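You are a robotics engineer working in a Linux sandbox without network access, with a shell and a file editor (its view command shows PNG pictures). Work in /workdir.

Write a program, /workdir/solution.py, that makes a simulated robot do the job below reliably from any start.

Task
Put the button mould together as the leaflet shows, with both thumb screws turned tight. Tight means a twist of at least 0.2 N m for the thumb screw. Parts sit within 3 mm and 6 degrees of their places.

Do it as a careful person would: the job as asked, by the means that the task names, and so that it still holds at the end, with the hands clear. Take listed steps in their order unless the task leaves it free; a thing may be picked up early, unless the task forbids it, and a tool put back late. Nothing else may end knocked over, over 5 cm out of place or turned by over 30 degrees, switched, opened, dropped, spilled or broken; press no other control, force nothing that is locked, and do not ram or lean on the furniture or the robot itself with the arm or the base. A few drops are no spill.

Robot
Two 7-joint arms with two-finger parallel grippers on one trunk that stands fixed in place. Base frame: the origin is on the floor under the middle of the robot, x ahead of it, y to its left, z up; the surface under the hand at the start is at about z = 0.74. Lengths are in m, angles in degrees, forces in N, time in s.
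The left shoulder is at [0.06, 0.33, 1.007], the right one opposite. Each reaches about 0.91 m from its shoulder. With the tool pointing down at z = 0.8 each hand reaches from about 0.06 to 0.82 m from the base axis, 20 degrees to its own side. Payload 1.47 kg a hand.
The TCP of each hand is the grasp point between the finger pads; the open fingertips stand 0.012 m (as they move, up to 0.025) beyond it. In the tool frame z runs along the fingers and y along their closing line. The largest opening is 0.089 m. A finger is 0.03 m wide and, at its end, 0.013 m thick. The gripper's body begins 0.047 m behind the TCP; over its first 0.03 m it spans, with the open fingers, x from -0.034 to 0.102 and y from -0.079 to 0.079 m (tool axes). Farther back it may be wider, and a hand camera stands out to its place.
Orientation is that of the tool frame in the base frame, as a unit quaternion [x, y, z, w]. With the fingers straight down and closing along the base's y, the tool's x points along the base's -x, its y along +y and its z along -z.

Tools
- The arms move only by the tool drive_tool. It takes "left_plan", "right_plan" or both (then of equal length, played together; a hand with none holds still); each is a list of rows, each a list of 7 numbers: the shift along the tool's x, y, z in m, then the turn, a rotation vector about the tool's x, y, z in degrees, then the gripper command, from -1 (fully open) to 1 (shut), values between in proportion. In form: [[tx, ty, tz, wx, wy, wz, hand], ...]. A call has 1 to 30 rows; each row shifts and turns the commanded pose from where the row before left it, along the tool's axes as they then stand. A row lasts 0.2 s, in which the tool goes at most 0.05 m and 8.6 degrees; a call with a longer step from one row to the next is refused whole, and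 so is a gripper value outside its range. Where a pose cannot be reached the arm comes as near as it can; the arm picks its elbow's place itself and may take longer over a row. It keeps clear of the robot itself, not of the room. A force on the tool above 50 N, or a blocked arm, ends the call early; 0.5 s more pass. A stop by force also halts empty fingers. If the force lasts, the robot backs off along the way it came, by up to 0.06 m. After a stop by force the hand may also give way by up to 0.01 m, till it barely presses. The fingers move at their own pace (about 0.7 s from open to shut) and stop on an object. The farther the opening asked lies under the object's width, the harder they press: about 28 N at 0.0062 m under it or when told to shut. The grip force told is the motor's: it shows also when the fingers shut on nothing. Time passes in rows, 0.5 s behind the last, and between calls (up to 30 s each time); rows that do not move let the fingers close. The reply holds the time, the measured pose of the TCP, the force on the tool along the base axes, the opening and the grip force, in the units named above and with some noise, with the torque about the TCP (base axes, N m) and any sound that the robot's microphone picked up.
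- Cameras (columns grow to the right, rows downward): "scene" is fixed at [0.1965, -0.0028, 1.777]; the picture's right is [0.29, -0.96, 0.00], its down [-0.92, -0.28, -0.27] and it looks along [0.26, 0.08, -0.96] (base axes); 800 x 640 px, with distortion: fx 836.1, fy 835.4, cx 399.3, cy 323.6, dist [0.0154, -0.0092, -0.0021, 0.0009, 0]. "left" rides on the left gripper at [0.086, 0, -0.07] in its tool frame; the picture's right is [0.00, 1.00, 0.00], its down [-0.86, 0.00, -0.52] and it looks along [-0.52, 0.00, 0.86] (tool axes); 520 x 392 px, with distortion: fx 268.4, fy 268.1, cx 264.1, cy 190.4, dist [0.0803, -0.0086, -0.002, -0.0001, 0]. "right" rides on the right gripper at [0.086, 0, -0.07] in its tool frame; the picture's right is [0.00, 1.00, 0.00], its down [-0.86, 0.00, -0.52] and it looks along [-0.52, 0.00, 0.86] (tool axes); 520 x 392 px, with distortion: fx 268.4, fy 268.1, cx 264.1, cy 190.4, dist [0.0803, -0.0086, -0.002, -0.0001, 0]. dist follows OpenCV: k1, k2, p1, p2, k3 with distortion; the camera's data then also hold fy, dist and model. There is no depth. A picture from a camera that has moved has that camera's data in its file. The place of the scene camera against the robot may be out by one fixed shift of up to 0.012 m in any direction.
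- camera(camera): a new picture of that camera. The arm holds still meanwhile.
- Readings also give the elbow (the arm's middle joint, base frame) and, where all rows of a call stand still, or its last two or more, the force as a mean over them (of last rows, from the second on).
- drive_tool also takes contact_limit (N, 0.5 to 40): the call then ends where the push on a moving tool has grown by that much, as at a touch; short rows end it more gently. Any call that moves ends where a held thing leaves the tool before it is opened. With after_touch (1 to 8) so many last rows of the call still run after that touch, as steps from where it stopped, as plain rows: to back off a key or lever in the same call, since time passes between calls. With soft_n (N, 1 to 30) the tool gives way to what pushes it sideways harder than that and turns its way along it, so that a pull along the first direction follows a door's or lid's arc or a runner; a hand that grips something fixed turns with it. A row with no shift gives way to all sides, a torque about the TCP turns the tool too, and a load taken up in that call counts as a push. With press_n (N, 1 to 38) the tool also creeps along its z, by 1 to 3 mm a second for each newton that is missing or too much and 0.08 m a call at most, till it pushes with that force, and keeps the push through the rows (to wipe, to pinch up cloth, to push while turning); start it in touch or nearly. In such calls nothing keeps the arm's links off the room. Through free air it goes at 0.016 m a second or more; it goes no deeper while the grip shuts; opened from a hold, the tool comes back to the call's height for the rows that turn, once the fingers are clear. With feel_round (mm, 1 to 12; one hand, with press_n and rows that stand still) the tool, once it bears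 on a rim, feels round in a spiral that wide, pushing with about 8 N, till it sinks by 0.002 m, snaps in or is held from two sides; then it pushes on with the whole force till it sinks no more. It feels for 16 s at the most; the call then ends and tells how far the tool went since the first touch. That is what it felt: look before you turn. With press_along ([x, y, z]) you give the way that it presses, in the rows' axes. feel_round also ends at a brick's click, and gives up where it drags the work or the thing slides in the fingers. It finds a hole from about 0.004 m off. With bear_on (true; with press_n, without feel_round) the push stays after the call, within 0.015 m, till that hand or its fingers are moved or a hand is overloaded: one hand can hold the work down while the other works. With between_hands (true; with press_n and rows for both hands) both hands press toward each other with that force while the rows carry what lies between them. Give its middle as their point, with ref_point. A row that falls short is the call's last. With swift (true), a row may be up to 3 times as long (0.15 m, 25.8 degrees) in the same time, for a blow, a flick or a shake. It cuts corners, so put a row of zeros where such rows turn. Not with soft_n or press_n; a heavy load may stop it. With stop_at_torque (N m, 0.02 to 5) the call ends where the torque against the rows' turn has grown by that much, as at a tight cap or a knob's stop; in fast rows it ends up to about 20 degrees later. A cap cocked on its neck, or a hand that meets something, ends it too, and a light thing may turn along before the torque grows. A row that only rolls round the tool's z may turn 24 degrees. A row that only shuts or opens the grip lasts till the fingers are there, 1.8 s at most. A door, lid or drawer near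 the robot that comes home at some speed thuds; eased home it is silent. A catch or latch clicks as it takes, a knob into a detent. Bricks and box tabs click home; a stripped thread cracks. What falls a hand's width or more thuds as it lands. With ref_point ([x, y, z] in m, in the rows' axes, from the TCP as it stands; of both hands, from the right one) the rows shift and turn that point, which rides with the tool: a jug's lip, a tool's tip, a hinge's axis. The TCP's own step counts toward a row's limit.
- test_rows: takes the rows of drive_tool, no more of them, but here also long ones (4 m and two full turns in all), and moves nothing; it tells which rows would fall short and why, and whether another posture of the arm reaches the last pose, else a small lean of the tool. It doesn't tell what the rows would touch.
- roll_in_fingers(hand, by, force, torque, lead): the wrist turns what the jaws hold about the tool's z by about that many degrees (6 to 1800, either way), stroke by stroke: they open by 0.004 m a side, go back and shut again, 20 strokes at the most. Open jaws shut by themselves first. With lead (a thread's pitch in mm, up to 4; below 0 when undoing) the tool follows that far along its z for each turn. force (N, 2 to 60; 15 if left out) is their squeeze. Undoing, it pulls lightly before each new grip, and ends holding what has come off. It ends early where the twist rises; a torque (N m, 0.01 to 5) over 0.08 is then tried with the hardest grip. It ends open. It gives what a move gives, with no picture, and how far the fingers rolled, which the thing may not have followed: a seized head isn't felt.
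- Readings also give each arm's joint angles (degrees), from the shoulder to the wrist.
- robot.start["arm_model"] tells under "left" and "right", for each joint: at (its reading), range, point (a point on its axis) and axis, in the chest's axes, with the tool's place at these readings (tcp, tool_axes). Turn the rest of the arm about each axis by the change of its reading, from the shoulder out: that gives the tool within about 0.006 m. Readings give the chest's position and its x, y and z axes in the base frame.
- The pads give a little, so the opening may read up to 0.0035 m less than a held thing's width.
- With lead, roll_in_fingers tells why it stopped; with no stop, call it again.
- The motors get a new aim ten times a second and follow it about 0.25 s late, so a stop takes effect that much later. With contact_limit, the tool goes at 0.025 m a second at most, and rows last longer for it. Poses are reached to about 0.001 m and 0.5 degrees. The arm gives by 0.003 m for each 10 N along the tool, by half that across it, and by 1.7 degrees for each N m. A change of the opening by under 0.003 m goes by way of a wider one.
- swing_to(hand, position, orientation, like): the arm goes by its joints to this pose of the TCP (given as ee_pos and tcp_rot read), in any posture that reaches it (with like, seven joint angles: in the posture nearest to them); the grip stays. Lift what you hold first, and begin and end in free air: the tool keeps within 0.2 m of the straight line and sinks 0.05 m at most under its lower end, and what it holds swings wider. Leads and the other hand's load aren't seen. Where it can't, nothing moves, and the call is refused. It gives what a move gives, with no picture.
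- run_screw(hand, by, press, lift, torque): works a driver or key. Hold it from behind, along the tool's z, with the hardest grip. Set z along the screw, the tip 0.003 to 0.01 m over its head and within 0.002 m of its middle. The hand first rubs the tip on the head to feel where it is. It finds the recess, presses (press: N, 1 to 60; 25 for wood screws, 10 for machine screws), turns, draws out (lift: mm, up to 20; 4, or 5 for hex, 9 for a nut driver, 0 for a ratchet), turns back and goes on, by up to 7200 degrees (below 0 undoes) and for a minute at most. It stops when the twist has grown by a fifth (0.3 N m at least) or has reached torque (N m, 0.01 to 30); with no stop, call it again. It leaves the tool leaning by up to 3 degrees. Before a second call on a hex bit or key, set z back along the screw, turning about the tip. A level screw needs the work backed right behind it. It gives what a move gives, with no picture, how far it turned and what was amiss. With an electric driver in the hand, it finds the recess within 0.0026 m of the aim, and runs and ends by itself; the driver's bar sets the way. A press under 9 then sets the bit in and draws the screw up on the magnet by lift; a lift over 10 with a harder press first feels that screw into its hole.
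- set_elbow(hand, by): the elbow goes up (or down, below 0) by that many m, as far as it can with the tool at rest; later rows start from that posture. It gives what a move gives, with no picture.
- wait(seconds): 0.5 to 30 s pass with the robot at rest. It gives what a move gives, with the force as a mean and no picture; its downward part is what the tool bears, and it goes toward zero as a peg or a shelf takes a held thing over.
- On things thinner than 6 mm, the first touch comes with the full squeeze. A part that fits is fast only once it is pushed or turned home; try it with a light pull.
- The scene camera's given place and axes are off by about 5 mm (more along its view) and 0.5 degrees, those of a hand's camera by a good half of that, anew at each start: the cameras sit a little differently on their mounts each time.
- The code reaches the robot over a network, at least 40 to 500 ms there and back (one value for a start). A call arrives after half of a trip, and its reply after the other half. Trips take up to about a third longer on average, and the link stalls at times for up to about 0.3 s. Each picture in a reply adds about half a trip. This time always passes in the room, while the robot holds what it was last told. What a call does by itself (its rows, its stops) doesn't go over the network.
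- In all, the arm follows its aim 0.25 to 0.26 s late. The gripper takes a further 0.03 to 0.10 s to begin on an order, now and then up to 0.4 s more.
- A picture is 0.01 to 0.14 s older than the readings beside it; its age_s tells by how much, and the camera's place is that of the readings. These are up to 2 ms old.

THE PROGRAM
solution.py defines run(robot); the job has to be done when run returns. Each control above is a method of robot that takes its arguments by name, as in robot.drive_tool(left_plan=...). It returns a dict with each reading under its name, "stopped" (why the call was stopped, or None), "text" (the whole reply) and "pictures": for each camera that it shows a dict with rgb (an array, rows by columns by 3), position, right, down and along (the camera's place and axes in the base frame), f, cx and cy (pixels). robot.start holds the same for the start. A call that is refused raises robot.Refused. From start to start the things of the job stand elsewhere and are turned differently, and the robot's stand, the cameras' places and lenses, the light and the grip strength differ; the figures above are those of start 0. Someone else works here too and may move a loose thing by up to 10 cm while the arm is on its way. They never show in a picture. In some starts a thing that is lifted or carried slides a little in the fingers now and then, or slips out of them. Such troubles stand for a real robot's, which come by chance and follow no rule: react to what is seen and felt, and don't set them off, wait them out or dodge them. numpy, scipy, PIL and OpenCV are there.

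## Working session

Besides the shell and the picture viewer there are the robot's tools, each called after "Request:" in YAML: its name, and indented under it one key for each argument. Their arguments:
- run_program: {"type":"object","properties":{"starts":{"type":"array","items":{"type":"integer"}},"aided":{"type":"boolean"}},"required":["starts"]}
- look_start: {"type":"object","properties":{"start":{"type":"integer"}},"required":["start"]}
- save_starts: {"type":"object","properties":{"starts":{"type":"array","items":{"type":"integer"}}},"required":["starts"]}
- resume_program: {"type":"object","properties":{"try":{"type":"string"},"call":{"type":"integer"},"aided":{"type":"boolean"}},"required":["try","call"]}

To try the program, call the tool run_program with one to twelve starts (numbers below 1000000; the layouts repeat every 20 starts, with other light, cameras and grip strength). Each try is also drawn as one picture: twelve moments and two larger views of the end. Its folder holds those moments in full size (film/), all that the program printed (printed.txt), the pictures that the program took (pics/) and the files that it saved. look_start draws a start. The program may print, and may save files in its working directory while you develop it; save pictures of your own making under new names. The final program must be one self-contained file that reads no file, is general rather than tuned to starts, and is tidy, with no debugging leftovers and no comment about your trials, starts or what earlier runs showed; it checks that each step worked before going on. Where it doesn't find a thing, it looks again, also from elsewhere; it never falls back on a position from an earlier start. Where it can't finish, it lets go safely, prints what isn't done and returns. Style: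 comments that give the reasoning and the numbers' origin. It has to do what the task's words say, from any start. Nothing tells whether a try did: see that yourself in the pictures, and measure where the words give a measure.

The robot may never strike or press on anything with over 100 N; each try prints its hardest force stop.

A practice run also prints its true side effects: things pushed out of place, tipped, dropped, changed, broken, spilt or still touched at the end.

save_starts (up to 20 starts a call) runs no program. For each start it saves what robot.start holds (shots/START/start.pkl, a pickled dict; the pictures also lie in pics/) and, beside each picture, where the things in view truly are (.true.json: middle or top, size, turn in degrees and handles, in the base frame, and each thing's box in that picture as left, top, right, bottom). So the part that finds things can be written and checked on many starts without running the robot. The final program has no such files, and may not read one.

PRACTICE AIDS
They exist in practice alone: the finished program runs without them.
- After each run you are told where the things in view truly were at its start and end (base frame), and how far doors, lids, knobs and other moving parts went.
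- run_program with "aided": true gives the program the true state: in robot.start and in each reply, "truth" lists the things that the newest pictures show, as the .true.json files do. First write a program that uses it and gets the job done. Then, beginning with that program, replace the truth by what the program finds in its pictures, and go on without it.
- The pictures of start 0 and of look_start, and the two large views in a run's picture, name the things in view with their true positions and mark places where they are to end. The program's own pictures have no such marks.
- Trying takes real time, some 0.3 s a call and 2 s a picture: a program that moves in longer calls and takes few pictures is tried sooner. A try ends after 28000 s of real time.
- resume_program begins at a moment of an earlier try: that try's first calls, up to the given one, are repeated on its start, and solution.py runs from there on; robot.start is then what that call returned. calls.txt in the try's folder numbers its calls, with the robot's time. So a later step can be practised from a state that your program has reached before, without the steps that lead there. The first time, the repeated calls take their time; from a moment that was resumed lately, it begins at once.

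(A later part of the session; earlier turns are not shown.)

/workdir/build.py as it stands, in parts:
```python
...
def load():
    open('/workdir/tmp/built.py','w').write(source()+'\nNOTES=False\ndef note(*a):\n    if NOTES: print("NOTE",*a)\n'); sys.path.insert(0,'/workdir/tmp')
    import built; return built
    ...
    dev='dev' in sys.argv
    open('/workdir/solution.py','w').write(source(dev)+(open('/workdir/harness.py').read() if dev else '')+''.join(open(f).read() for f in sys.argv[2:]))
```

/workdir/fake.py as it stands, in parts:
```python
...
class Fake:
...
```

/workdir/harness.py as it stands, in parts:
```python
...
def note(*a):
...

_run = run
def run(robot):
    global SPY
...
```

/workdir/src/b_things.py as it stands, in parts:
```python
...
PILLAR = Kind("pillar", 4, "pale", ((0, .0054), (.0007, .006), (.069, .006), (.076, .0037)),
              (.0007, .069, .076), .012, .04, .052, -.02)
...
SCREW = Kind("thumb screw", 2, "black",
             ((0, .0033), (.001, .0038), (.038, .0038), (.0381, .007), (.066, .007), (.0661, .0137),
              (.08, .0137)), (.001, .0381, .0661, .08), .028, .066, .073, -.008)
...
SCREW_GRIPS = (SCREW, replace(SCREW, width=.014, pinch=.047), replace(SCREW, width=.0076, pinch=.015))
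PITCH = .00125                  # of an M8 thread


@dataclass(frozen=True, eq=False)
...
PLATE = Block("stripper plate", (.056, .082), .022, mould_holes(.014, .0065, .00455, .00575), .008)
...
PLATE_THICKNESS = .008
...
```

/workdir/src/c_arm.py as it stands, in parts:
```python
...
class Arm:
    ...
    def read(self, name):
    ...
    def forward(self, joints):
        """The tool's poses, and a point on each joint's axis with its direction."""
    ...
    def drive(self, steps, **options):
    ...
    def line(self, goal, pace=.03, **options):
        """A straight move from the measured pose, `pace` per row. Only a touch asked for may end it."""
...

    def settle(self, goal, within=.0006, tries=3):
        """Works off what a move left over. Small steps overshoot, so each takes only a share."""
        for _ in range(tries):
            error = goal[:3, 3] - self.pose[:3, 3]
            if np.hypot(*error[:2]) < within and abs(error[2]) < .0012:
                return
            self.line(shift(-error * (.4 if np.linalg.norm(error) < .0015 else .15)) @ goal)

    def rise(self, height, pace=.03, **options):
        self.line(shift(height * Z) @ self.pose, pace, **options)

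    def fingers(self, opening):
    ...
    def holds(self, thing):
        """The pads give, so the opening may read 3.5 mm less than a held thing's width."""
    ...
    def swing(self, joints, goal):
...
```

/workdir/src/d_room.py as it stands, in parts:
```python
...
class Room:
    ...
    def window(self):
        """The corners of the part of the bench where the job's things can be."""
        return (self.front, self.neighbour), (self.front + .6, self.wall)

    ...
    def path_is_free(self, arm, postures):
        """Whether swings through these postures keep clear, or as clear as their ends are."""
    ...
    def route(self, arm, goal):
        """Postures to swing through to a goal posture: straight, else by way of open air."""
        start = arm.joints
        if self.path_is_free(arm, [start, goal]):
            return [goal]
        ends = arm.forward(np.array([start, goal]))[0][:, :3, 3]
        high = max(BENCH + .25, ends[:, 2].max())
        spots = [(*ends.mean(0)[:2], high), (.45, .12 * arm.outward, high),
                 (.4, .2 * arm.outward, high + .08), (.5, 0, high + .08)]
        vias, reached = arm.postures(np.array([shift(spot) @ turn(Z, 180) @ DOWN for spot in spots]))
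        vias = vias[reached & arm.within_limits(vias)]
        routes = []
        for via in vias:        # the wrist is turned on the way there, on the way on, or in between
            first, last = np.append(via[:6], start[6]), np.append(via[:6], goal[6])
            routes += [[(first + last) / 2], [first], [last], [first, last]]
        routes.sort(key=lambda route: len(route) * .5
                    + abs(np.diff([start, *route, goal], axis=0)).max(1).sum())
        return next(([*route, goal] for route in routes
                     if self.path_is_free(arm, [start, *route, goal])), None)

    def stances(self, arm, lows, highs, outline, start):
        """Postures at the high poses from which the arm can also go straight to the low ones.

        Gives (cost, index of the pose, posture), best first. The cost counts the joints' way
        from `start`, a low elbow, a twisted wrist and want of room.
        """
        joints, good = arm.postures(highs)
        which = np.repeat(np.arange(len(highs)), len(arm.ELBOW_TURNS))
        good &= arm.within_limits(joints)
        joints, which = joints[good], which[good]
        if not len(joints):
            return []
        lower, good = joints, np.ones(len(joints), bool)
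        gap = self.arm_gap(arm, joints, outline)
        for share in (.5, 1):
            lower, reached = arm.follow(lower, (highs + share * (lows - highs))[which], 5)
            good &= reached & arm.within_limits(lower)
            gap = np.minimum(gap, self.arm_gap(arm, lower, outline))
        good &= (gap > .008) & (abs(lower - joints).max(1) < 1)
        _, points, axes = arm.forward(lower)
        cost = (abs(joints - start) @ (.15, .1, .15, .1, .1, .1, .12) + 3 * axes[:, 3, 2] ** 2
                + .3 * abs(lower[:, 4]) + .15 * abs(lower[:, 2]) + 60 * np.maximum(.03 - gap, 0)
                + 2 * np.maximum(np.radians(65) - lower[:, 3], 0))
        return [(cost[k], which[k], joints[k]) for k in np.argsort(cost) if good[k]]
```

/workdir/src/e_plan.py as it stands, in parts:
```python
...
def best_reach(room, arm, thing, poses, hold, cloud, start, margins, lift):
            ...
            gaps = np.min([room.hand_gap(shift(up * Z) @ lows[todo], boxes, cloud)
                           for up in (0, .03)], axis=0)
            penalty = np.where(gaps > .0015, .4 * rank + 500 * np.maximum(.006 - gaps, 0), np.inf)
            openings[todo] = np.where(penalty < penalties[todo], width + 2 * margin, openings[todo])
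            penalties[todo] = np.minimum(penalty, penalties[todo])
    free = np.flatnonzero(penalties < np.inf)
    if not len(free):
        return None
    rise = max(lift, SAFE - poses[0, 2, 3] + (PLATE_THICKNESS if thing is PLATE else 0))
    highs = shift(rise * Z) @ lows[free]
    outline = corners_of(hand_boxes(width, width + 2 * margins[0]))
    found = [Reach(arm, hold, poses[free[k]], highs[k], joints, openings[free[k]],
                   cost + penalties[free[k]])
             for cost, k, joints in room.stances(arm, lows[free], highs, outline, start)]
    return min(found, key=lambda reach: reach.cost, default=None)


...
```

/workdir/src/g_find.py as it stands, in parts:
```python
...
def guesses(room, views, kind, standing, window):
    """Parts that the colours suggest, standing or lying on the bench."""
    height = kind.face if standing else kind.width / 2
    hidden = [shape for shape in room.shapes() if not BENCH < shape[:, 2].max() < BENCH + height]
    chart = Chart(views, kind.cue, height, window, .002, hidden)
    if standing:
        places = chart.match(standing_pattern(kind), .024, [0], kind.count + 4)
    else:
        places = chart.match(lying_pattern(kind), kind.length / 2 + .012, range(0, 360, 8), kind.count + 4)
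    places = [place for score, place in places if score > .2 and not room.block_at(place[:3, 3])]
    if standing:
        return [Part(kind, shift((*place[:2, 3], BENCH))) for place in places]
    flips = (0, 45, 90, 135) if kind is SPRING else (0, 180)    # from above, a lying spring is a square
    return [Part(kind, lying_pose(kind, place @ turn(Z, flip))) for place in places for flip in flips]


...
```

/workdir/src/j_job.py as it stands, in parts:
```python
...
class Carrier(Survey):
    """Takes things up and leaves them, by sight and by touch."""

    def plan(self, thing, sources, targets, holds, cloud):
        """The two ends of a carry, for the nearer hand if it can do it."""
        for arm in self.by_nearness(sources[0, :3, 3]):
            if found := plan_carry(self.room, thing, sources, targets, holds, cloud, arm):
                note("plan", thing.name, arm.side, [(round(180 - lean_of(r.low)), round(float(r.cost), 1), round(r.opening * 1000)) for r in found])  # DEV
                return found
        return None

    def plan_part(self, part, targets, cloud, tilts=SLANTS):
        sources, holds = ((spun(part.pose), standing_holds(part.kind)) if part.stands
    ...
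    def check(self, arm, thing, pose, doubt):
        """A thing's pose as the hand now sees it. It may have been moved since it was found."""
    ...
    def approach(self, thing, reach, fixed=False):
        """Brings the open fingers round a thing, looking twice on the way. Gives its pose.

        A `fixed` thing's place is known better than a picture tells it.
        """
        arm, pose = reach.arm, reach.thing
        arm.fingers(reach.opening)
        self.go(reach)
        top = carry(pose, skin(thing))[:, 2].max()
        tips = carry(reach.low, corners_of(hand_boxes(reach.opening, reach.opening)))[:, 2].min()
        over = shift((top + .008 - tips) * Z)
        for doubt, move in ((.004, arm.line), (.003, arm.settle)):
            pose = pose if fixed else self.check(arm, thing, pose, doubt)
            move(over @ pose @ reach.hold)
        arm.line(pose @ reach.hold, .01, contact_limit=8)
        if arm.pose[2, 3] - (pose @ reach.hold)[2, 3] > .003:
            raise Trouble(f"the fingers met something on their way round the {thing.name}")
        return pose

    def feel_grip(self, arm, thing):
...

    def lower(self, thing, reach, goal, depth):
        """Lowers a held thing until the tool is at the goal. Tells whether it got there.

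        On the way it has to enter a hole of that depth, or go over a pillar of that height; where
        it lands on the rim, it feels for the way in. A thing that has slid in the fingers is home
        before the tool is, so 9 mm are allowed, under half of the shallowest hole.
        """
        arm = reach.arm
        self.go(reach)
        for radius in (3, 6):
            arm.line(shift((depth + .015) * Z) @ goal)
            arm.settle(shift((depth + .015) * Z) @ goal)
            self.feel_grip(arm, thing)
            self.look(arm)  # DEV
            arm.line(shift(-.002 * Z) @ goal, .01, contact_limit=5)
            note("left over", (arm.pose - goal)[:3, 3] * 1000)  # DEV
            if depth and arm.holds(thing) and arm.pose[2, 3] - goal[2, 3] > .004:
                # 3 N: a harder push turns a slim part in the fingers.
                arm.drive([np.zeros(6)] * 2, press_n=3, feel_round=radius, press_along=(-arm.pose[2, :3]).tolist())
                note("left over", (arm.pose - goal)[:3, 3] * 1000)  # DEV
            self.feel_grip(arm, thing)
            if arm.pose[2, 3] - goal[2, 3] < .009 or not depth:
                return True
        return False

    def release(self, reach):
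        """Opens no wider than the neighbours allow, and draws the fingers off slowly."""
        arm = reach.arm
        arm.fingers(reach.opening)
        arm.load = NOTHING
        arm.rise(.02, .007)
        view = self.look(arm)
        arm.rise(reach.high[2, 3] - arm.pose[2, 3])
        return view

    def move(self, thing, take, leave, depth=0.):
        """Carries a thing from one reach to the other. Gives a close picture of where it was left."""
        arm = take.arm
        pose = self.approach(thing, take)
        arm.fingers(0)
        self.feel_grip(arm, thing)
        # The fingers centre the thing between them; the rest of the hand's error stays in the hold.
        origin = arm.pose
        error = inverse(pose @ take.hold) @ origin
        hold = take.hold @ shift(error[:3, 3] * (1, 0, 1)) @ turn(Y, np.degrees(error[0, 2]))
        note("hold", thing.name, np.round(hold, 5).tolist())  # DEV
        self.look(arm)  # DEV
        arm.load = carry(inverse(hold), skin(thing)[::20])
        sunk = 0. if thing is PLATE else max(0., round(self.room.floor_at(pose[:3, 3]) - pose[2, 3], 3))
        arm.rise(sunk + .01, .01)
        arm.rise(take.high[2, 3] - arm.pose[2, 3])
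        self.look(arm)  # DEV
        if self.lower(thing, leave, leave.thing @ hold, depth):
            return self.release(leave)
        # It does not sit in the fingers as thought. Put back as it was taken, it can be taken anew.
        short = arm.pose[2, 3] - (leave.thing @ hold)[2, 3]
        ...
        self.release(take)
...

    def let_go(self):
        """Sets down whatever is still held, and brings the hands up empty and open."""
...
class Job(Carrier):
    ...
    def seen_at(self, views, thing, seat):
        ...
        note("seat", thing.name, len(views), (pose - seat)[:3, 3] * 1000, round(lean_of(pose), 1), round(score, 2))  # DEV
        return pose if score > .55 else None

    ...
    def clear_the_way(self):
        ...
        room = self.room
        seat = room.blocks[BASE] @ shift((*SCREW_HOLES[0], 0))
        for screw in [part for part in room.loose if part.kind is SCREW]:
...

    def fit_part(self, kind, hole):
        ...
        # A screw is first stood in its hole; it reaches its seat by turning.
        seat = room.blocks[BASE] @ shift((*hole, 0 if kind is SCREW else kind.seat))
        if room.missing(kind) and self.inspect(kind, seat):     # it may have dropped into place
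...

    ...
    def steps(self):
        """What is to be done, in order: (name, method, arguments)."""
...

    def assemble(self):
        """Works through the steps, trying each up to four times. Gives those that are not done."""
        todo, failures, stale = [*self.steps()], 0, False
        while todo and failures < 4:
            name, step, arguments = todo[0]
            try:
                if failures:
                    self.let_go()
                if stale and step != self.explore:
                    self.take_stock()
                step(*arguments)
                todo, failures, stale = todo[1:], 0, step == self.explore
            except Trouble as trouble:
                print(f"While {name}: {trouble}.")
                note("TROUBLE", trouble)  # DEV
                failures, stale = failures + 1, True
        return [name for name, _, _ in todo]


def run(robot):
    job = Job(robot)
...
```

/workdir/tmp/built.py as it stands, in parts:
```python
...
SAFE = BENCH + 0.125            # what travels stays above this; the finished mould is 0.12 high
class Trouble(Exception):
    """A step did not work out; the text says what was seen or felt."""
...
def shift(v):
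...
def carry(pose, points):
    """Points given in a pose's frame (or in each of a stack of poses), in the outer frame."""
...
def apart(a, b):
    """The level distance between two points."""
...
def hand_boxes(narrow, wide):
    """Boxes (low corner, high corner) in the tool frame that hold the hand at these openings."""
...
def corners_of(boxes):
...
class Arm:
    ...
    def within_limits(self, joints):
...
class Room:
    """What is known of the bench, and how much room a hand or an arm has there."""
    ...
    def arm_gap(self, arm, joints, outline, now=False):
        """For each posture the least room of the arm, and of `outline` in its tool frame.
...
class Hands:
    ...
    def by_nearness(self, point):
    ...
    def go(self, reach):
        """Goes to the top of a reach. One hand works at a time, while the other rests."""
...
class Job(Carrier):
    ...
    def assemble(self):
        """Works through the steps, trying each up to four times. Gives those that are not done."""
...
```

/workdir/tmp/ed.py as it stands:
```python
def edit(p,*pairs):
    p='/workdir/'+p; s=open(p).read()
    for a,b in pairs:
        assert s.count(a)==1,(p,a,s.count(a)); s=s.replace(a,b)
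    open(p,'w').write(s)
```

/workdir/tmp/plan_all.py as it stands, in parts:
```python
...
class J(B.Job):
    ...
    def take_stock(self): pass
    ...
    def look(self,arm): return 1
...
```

```bash
cd /workdir; python3 - <<'E'
import sys; sys.path.insert(0,'tmp')
from ed import edit
s=open('src/c_arm.py').read()
a=s.index("    def settle("); b=s.index("    def rise(")
open('src/c_arm.py','w').write(s[:a]+s[b:])
edit('src/d_room.py',("(self.front + .6, self.wall)","(self.front + .6, self.wall - .015)"))
edit('src/g_find.py',("kind.count + 4)\n    else","kind.count + 5)\n    else"),("range(0, 360, 8), kind.count + 4)","range(0, 360, 8), kind.count + 5)"))
s=open('src/j_job.py').read()
a=s.index("    def lower("); b=s.index("    def release(")
s=s[:a]+'''    def lower(self, thing, reach, goal, depth):
        """Lowers a held thing until it is down, with the tool at the goal. Tells whether it got there.

        On the way it has to enter a hole of that depth, or go over a pillar of that height; where
        it lands on the rim, it feels for the way in. It may have slid down the fingers by as much
        as they hold of it, 38 mm at most, and is then down before the tool is.
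        """
        arm = reach.arm
        self.go(reach)
        for radius in (3, 6):
            arm.line(shift((depth + .04) * Z) @ goal)
            self.feel_grip(arm, thing)
            self.look(arm)  # DEV
            arm.line(shift(-.002 * Z) @ goal, .01, contact_limit=5)
            touch = arm.pose[2, 3] - goal[2, 3]
            note("left over", (arm.pose - goal)[:3, 3] * 1000)  # DEV
            if depth and touch > .004 and arm.holds(thing):
                # 3 N: a harder push turns a slim part in the fingers.
                arm.drive([np.zeros(6)] * 2, press_n=3, feel_round=radius, press_along=(-arm.pose[2, :3]).tolist())
                note("left over", (arm.pose - goal)[:3, 3] * 1000)  # DEV
            self.feel_grip(arm, thing)
            # The shallowest hole is 20 mm deep, and on its rim a part stops 18 mm short.
            short = min(touch, arm.pose[2, 3] - goal[2, 3])
            if not depth or short < .016 or touch - short > .015:
                return True
        # A pillar that has slid far stops as if on the rim; but there it would have found the hole.
        return thing is PILLAR and short < thing.length - thing.tips

'''+s[b:]
open('src/j_job.py','w').write(s)
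edit('src/j_job.py',('''        for doubt, move in ((.004, arm.line), (.003, arm.settle)):
            pose = pose if fixed else self.check(arm, thing, pose, doubt)
            move(over @ pose @ reach.hold)
''','''        pose = pose if fixed else self.check(arm, thing, pose, .004)
        arm.line(over @ pose @ reach.hold)
        pose = pose if fixed else self.check(arm, thing, pose, .003)
        if apart((pose @ reach.hold)[:3, 3], arm.pose[:3, 3]) > .002:
            arm.line(over @ pose @ reach.hold)
'''),
('''        arm.rise(take.high[2, 3] - arm.pose[2, 3])
        self.look(arm)  # DEV
''','''        inject(self, thing, take, leave, depth)  # DEV
        arm.rise(take.high[2, 3] - arm.pose[2, 3])
        self.look(arm)  # DEV
'''),
("return pose if score > .55 else None","return pose if score > (.4 if thing is PLATE else .55) else None     # the cores hide much of the plate"),
("0 if kind is SCREW else kind.seat","THREAD_ENTRY if kind is SCREW else kind.seat"),
("SCREW_HOLES[0], 0))","SCREW_HOLES[0], THREAD_ENTRY))"),
)
edit('src/b_things.py',("PITCH = .00125                  # of an M8 thread\n","PITCH = .00125                  # of an M8 thread\nTHREAD_ENTRY = -.001            # the height of a screw's foot when it is stood in its hole\n"))
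edit('src/e_plan.py',("    rise = max(lift, SAFE - poses[0, 2, 3] + (PLATE_THICKNESS if thing is PLATE else 0))\n","    rise = max(lift, SAFE - poses[0, 2, 3] + .01)       # the plate hangs 8 mm under its face\n"))
edit('build.py',("def note(*a):","def inject(*a): pass\\ndef note(*a):"))
edit('harness.py',("_run = run\n","def inject(*a): pass\n\n_run = run\n"))
E
cat > tmp/inject.py <<'E'

# ---- drop tests
import random
COUNT = {}
def inject(job, thing, take, leave, depth):
    global RNG, DROPS
    if not COUNT:
        RNG = random.Random(str(job.robot.start['left_ee_pos']) + str(job.robot.start['right_force']))
        DROPS = PICK(RNG)
        print('drops', DROPS)
    name = thing.name.split()[-1]; COUNT[name] = COUNT.get(name, 0) + 1
    if (name, COUNT[name]) not in DROPS: return
    arm, share = take.arm, DROPS[name, COUNT[name]]
    arm.rise(min(share, 1) * (take.high[2, 3] - arm.pose[2, 3]))
    if share > 1:
        q = arm.joints + (share - 1) * (leave.joints - arm.joints)
        job.swing(arm, q, arm.forward(q[None])[0][0])
    arm.fingers(arm.opening + .005); arm.fingers(0)
    note('INJECTED', name, share)
    job.look(arm)
    raise Trouble(f'test drop of the {name}')
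E
cat > tmp/pick1.py <<'E'
def PICK(r):
    first = r.choice(['core', 'pin', 'pillar', 'pillar'])
    d = {(first, 1 if first == 'pin' else r.randint(1, 4)): round(r.uniform(.4, 1), 2), ('spring', r.randint(1, 4)): round(r.uniform(.4, 1), 2)}
    d[r.choice([('plate', 1), ('screw', 2)])] = round(r.uniform(.4, 1), 2)
    return d
E
(OMP_NUM_THREADS=1 timeout 560 python3 tmp/plan_all.py 12 6 9 0 1 2 3 4 5 7 > tmp/p0.txt 2>&1 &  sleep 3; OMP_NUM_THREADS=1 timeout 560 python3 tmp/plan_all.py 14 15 16 11 17 8 10 13 18 19 > tmp/p1.txt 2>&1; wait); cat tmp/p0.txt tmp/p1.txt;  python3 build.py dev tmp/inject.py tmp/pick1.py
```

```text
12 ok 30 scr8L0/0:3* cor27L15/15:1 scr28L15/66:2 scr28R15/66:2
6 ok 27 scr28R15/15:1* cor27L15/15:1 cor27L30/30:1 scr28R15/66:1 scr28L15/66:4
9 ok 42 scr14R0/0:3* scr14R8/8:2* cor27L15/15:2 pil12L15/15:1 pil12L15/15:1 pil12L15/15:1 spr21L30/30:4 scr28L15/66:1 scr28R15/66:1
0 ok 27 cor27L15/15:2 scr28L27/54:2 scr28R27/54:2
1 ok 27 spr21L15/15:3 scr28L27/54:2 scr28R27/54:2
2 ok 28 scr28R15/15:1* cor27L15/15:1 spr21L15/15:3 spr21L15/15:2 scr28L15/66:1 scr28R15/66:1
3 ok 29 spr21L15/15:2 scr28L27/54:2 scr28L27/54:2
4 ok 35 cor27L30/30:0 spr21L15/15:1 scr28L27/54:2 scr28R15/66:1
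5 ok 36 cor27L15/15:0 spr21L15/15:1 scr28L27/54:2 scr28L27/54:2
7 ok 43 cor27L15/15:1 scr28L27/54:2 scr28R27/54:2
14 ok 37 scr28R15/15:4* scr28L15/15:4* cor27L15/15:3 cor27L15/15:2 scr28R15/66:3 scr28R27/54:2
15 ok 35 scr14R0/0:2* cor27L15/15:0 cor27L15/15:0 pin10L15/15:2 spr21L15/15:2 scr28R27/54:2 scr28R27/54:2
16 ok 28 scr14R0/0:2* cor27L15/15:1 cor27L15/15:2 spr21L15/15:2 scr28L27/54:2 scr28R15/66:2
11 ok 27 cor27L15/15:1 spr21L15/15:2 scr28L15/66:2 scr28R15/66:1
While fitting thumb screw 1: the right arm has no free way.
While fitting thumb screw 1: the right arm has no free way.
While fitting thumb screw 1: the right arm has no free way.
While fitting thumb screw 1: the right arm has no free way.
17 ['fitting thumb screw 1'] 35 spr21L30/30:3 spr21L15/15:3 scr28R15/66:2 scr28R15/66:2 scr28R15/66:2 scr28R15/66:2
8 ok 27 spr21L15/15:1 scr28L27/54:3 scr28R15/66:2
10 ok 34 cor27L15/15:2 cor27L15/15:1 spr21L15/15:3 spr21L15/15:2 spr21L15/15:2 scr28L27/54:2 scr28L27/54:2
13 ok 36 scr28L27/54:2 scr28R27/54:2
18 ok 41 scr28R30/30:3* cor27L15/15:1 scr28L27/54:4 scr28R15/66:1
19 ok 38 cor27L15/15:1 scr28L27/54:2 scr28R15/66:1
```

```bash
cd /workdir; cat > tmp/t35.py <<'E'
import sys; sys.path.insert(0,'/workdir'); sys.path.insert(0,'/workdir/tmp')
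from plan_all import *
_route=B.Room.route
def route(self,arm,goal):
    r=_route(self,arm,goal)
    if r is None:
        print('no route',np.degrees(arm.joints).round(),np.degrees(goal).round(),len(arm.load))
        outline=np.vstack([corners_of(hand_boxes(arm.opening,arm.opening)),arm.load]); path=np.linspace(arm.joints,goal,15)
        print(self.arm_gap(arm,path,outline,now=True)*1000); print(carry(arm.forward(path)[0],outline)[...,2].min(1)*1000); print(arm.forward(path)[0][[0,-1],:3,3]); raise SystemExit
    return r
B.Room.route=route
s=int(sys.argv[1]); job=J(fake.Fake(B,s)); job.s=s; job.assemble()
E
python3 tmp/t35.py 17
```

```text
no route [ 76.   7.   0. 121. -20.  49.  87.] [28. 26.  0. 99. 51. 99. 44.] 21
[ 16.93   6.83  -6.45 -14.21 -11.09   2.88  25.17  53.02  71.26  90.33 113.89 125.83 127.23 128.49 127.68]
[871.79 858.04 845.27 833.87 824.2  816.6  811.4  808.86 809.23 812.7  819.4  829.41 842.74 859.32 878.5 ]
[[0.22 0.14 0.9 ]
 [0.35 0.05 0.96]]
```

```bash
cd /workdir; python3 - <<'E'
import sys; sys.path.insert(0,'tmp')
from ed import edit
edit('src/d_room.py',('''        routes.sort(key=lambda route: len(route) * .5
                    + abs(np.diff([start, *route, goal], axis=0)).max(1).sum())
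''','''        # A slanting hand with a long load may need a way round that none of these give.
        others = (start + goal) / 2 + np.random.default_rng(0).normal(0, .3, (400, 7))
        lift = arm.forward(others)[0][:, 2, 3] - ends[:, 2].max()
        routes += [[via] for via in others[arm.within_limits(others) & (lift > 0) & (lift < .15)]]
        routes.sort(key=lambda route: len(route) * .5
                    + abs(np.diff([start, *route, goal], axis=0)).max(1).sum())
'''))
edit('src/j_job.py',('''        """The two ends of a carry, for the nearer hand if it can do it."""
        for arm in self.by_nearness(sources[0, :3, 3]):
''','''        """The two ends of a carry: for the nearer hand if it can do it and has not failed twice."""
        for arm in self.by_nearness(sources[0, :3, 3])[::-1 if self.failures == 2 else 1]:
'''),('''    """Takes things up and leaves them, by sight and by touch."""
''','''    """Takes things up and leaves them, by sight and by touch."""

    failures = 0                # how often the present step has failed
'''))
s=open('src/j_job.py').read()
a=s.index("    def assemble("); b=s.index("def run(")
s=s[:a]+'''    def assemble(self):
        """Works through the steps, trying each up to five times. Gives those that are not done."""
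        todo, stale = [*self.steps()], False
        while todo and self.failures < 5:
            name, step, arguments = todo[0]
            try:
                if self.failures:
                    self.let_go()
                if stale and step != self.explore:
                    self.take_stock()
                step(*arguments)
                todo, self.failures, stale = todo[1:], 0, step == self.explore
            except Trouble as trouble:
                print(f"While {name}: {trouble}.")
                note("TROUBLE", trouble)  # DEV
                self.failures, stale = self.failures + 1, True
        return [name for name, _, _ in todo]


'''+s[b:]
open('src/j_job.py','w').write(s)
E
python3 tmp/t35.py 17; python3 tmp/plan_all.py 17
```

```text
17 ok 36 spr21L30/30:3 spr21L15/15:3 scr28R15/66:2 scr28L27/54:2
```

```bash
cd /workdir; python3 - <<'E'
s=open('src/d_room.py').read()
a=s.index("        # A slanting hand with a long load"); b=s.index("    def stances(")
s=s[:a]+'''        # A slanting hand with a long load may need a way round that none of these give.
        others = (start + goal) / 2 + np.random.default_rng(0).normal(0, .3, (400, 7))
        lift = arm.forward(others)[0][:, 2, 3] - ends[:, 2].max()
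        for choice in (routes, others[arm.within_limits(others) & (lift > 0) & (lift < .15), None]):
            for way in sorted(([start, *route, goal] for route in choice),
                              key=lambda way: len(way) * .5 + abs(np.diff(way, axis=0)).max(1).sum()):
                if self.path_is_free(arm, way):
                    return way[1:]
        return None

'''+s[b:]
open('src/d_room.py','w').write(s)
E
python3 tmp/plan_all.py 17; python3 build.py dev tmp/inject.py tmp/pick1.py
```

```text
17 ok 33 spr21L30/30:3 spr21L15/15:3 scr28R15/66:2 scr28L27/54:2
```

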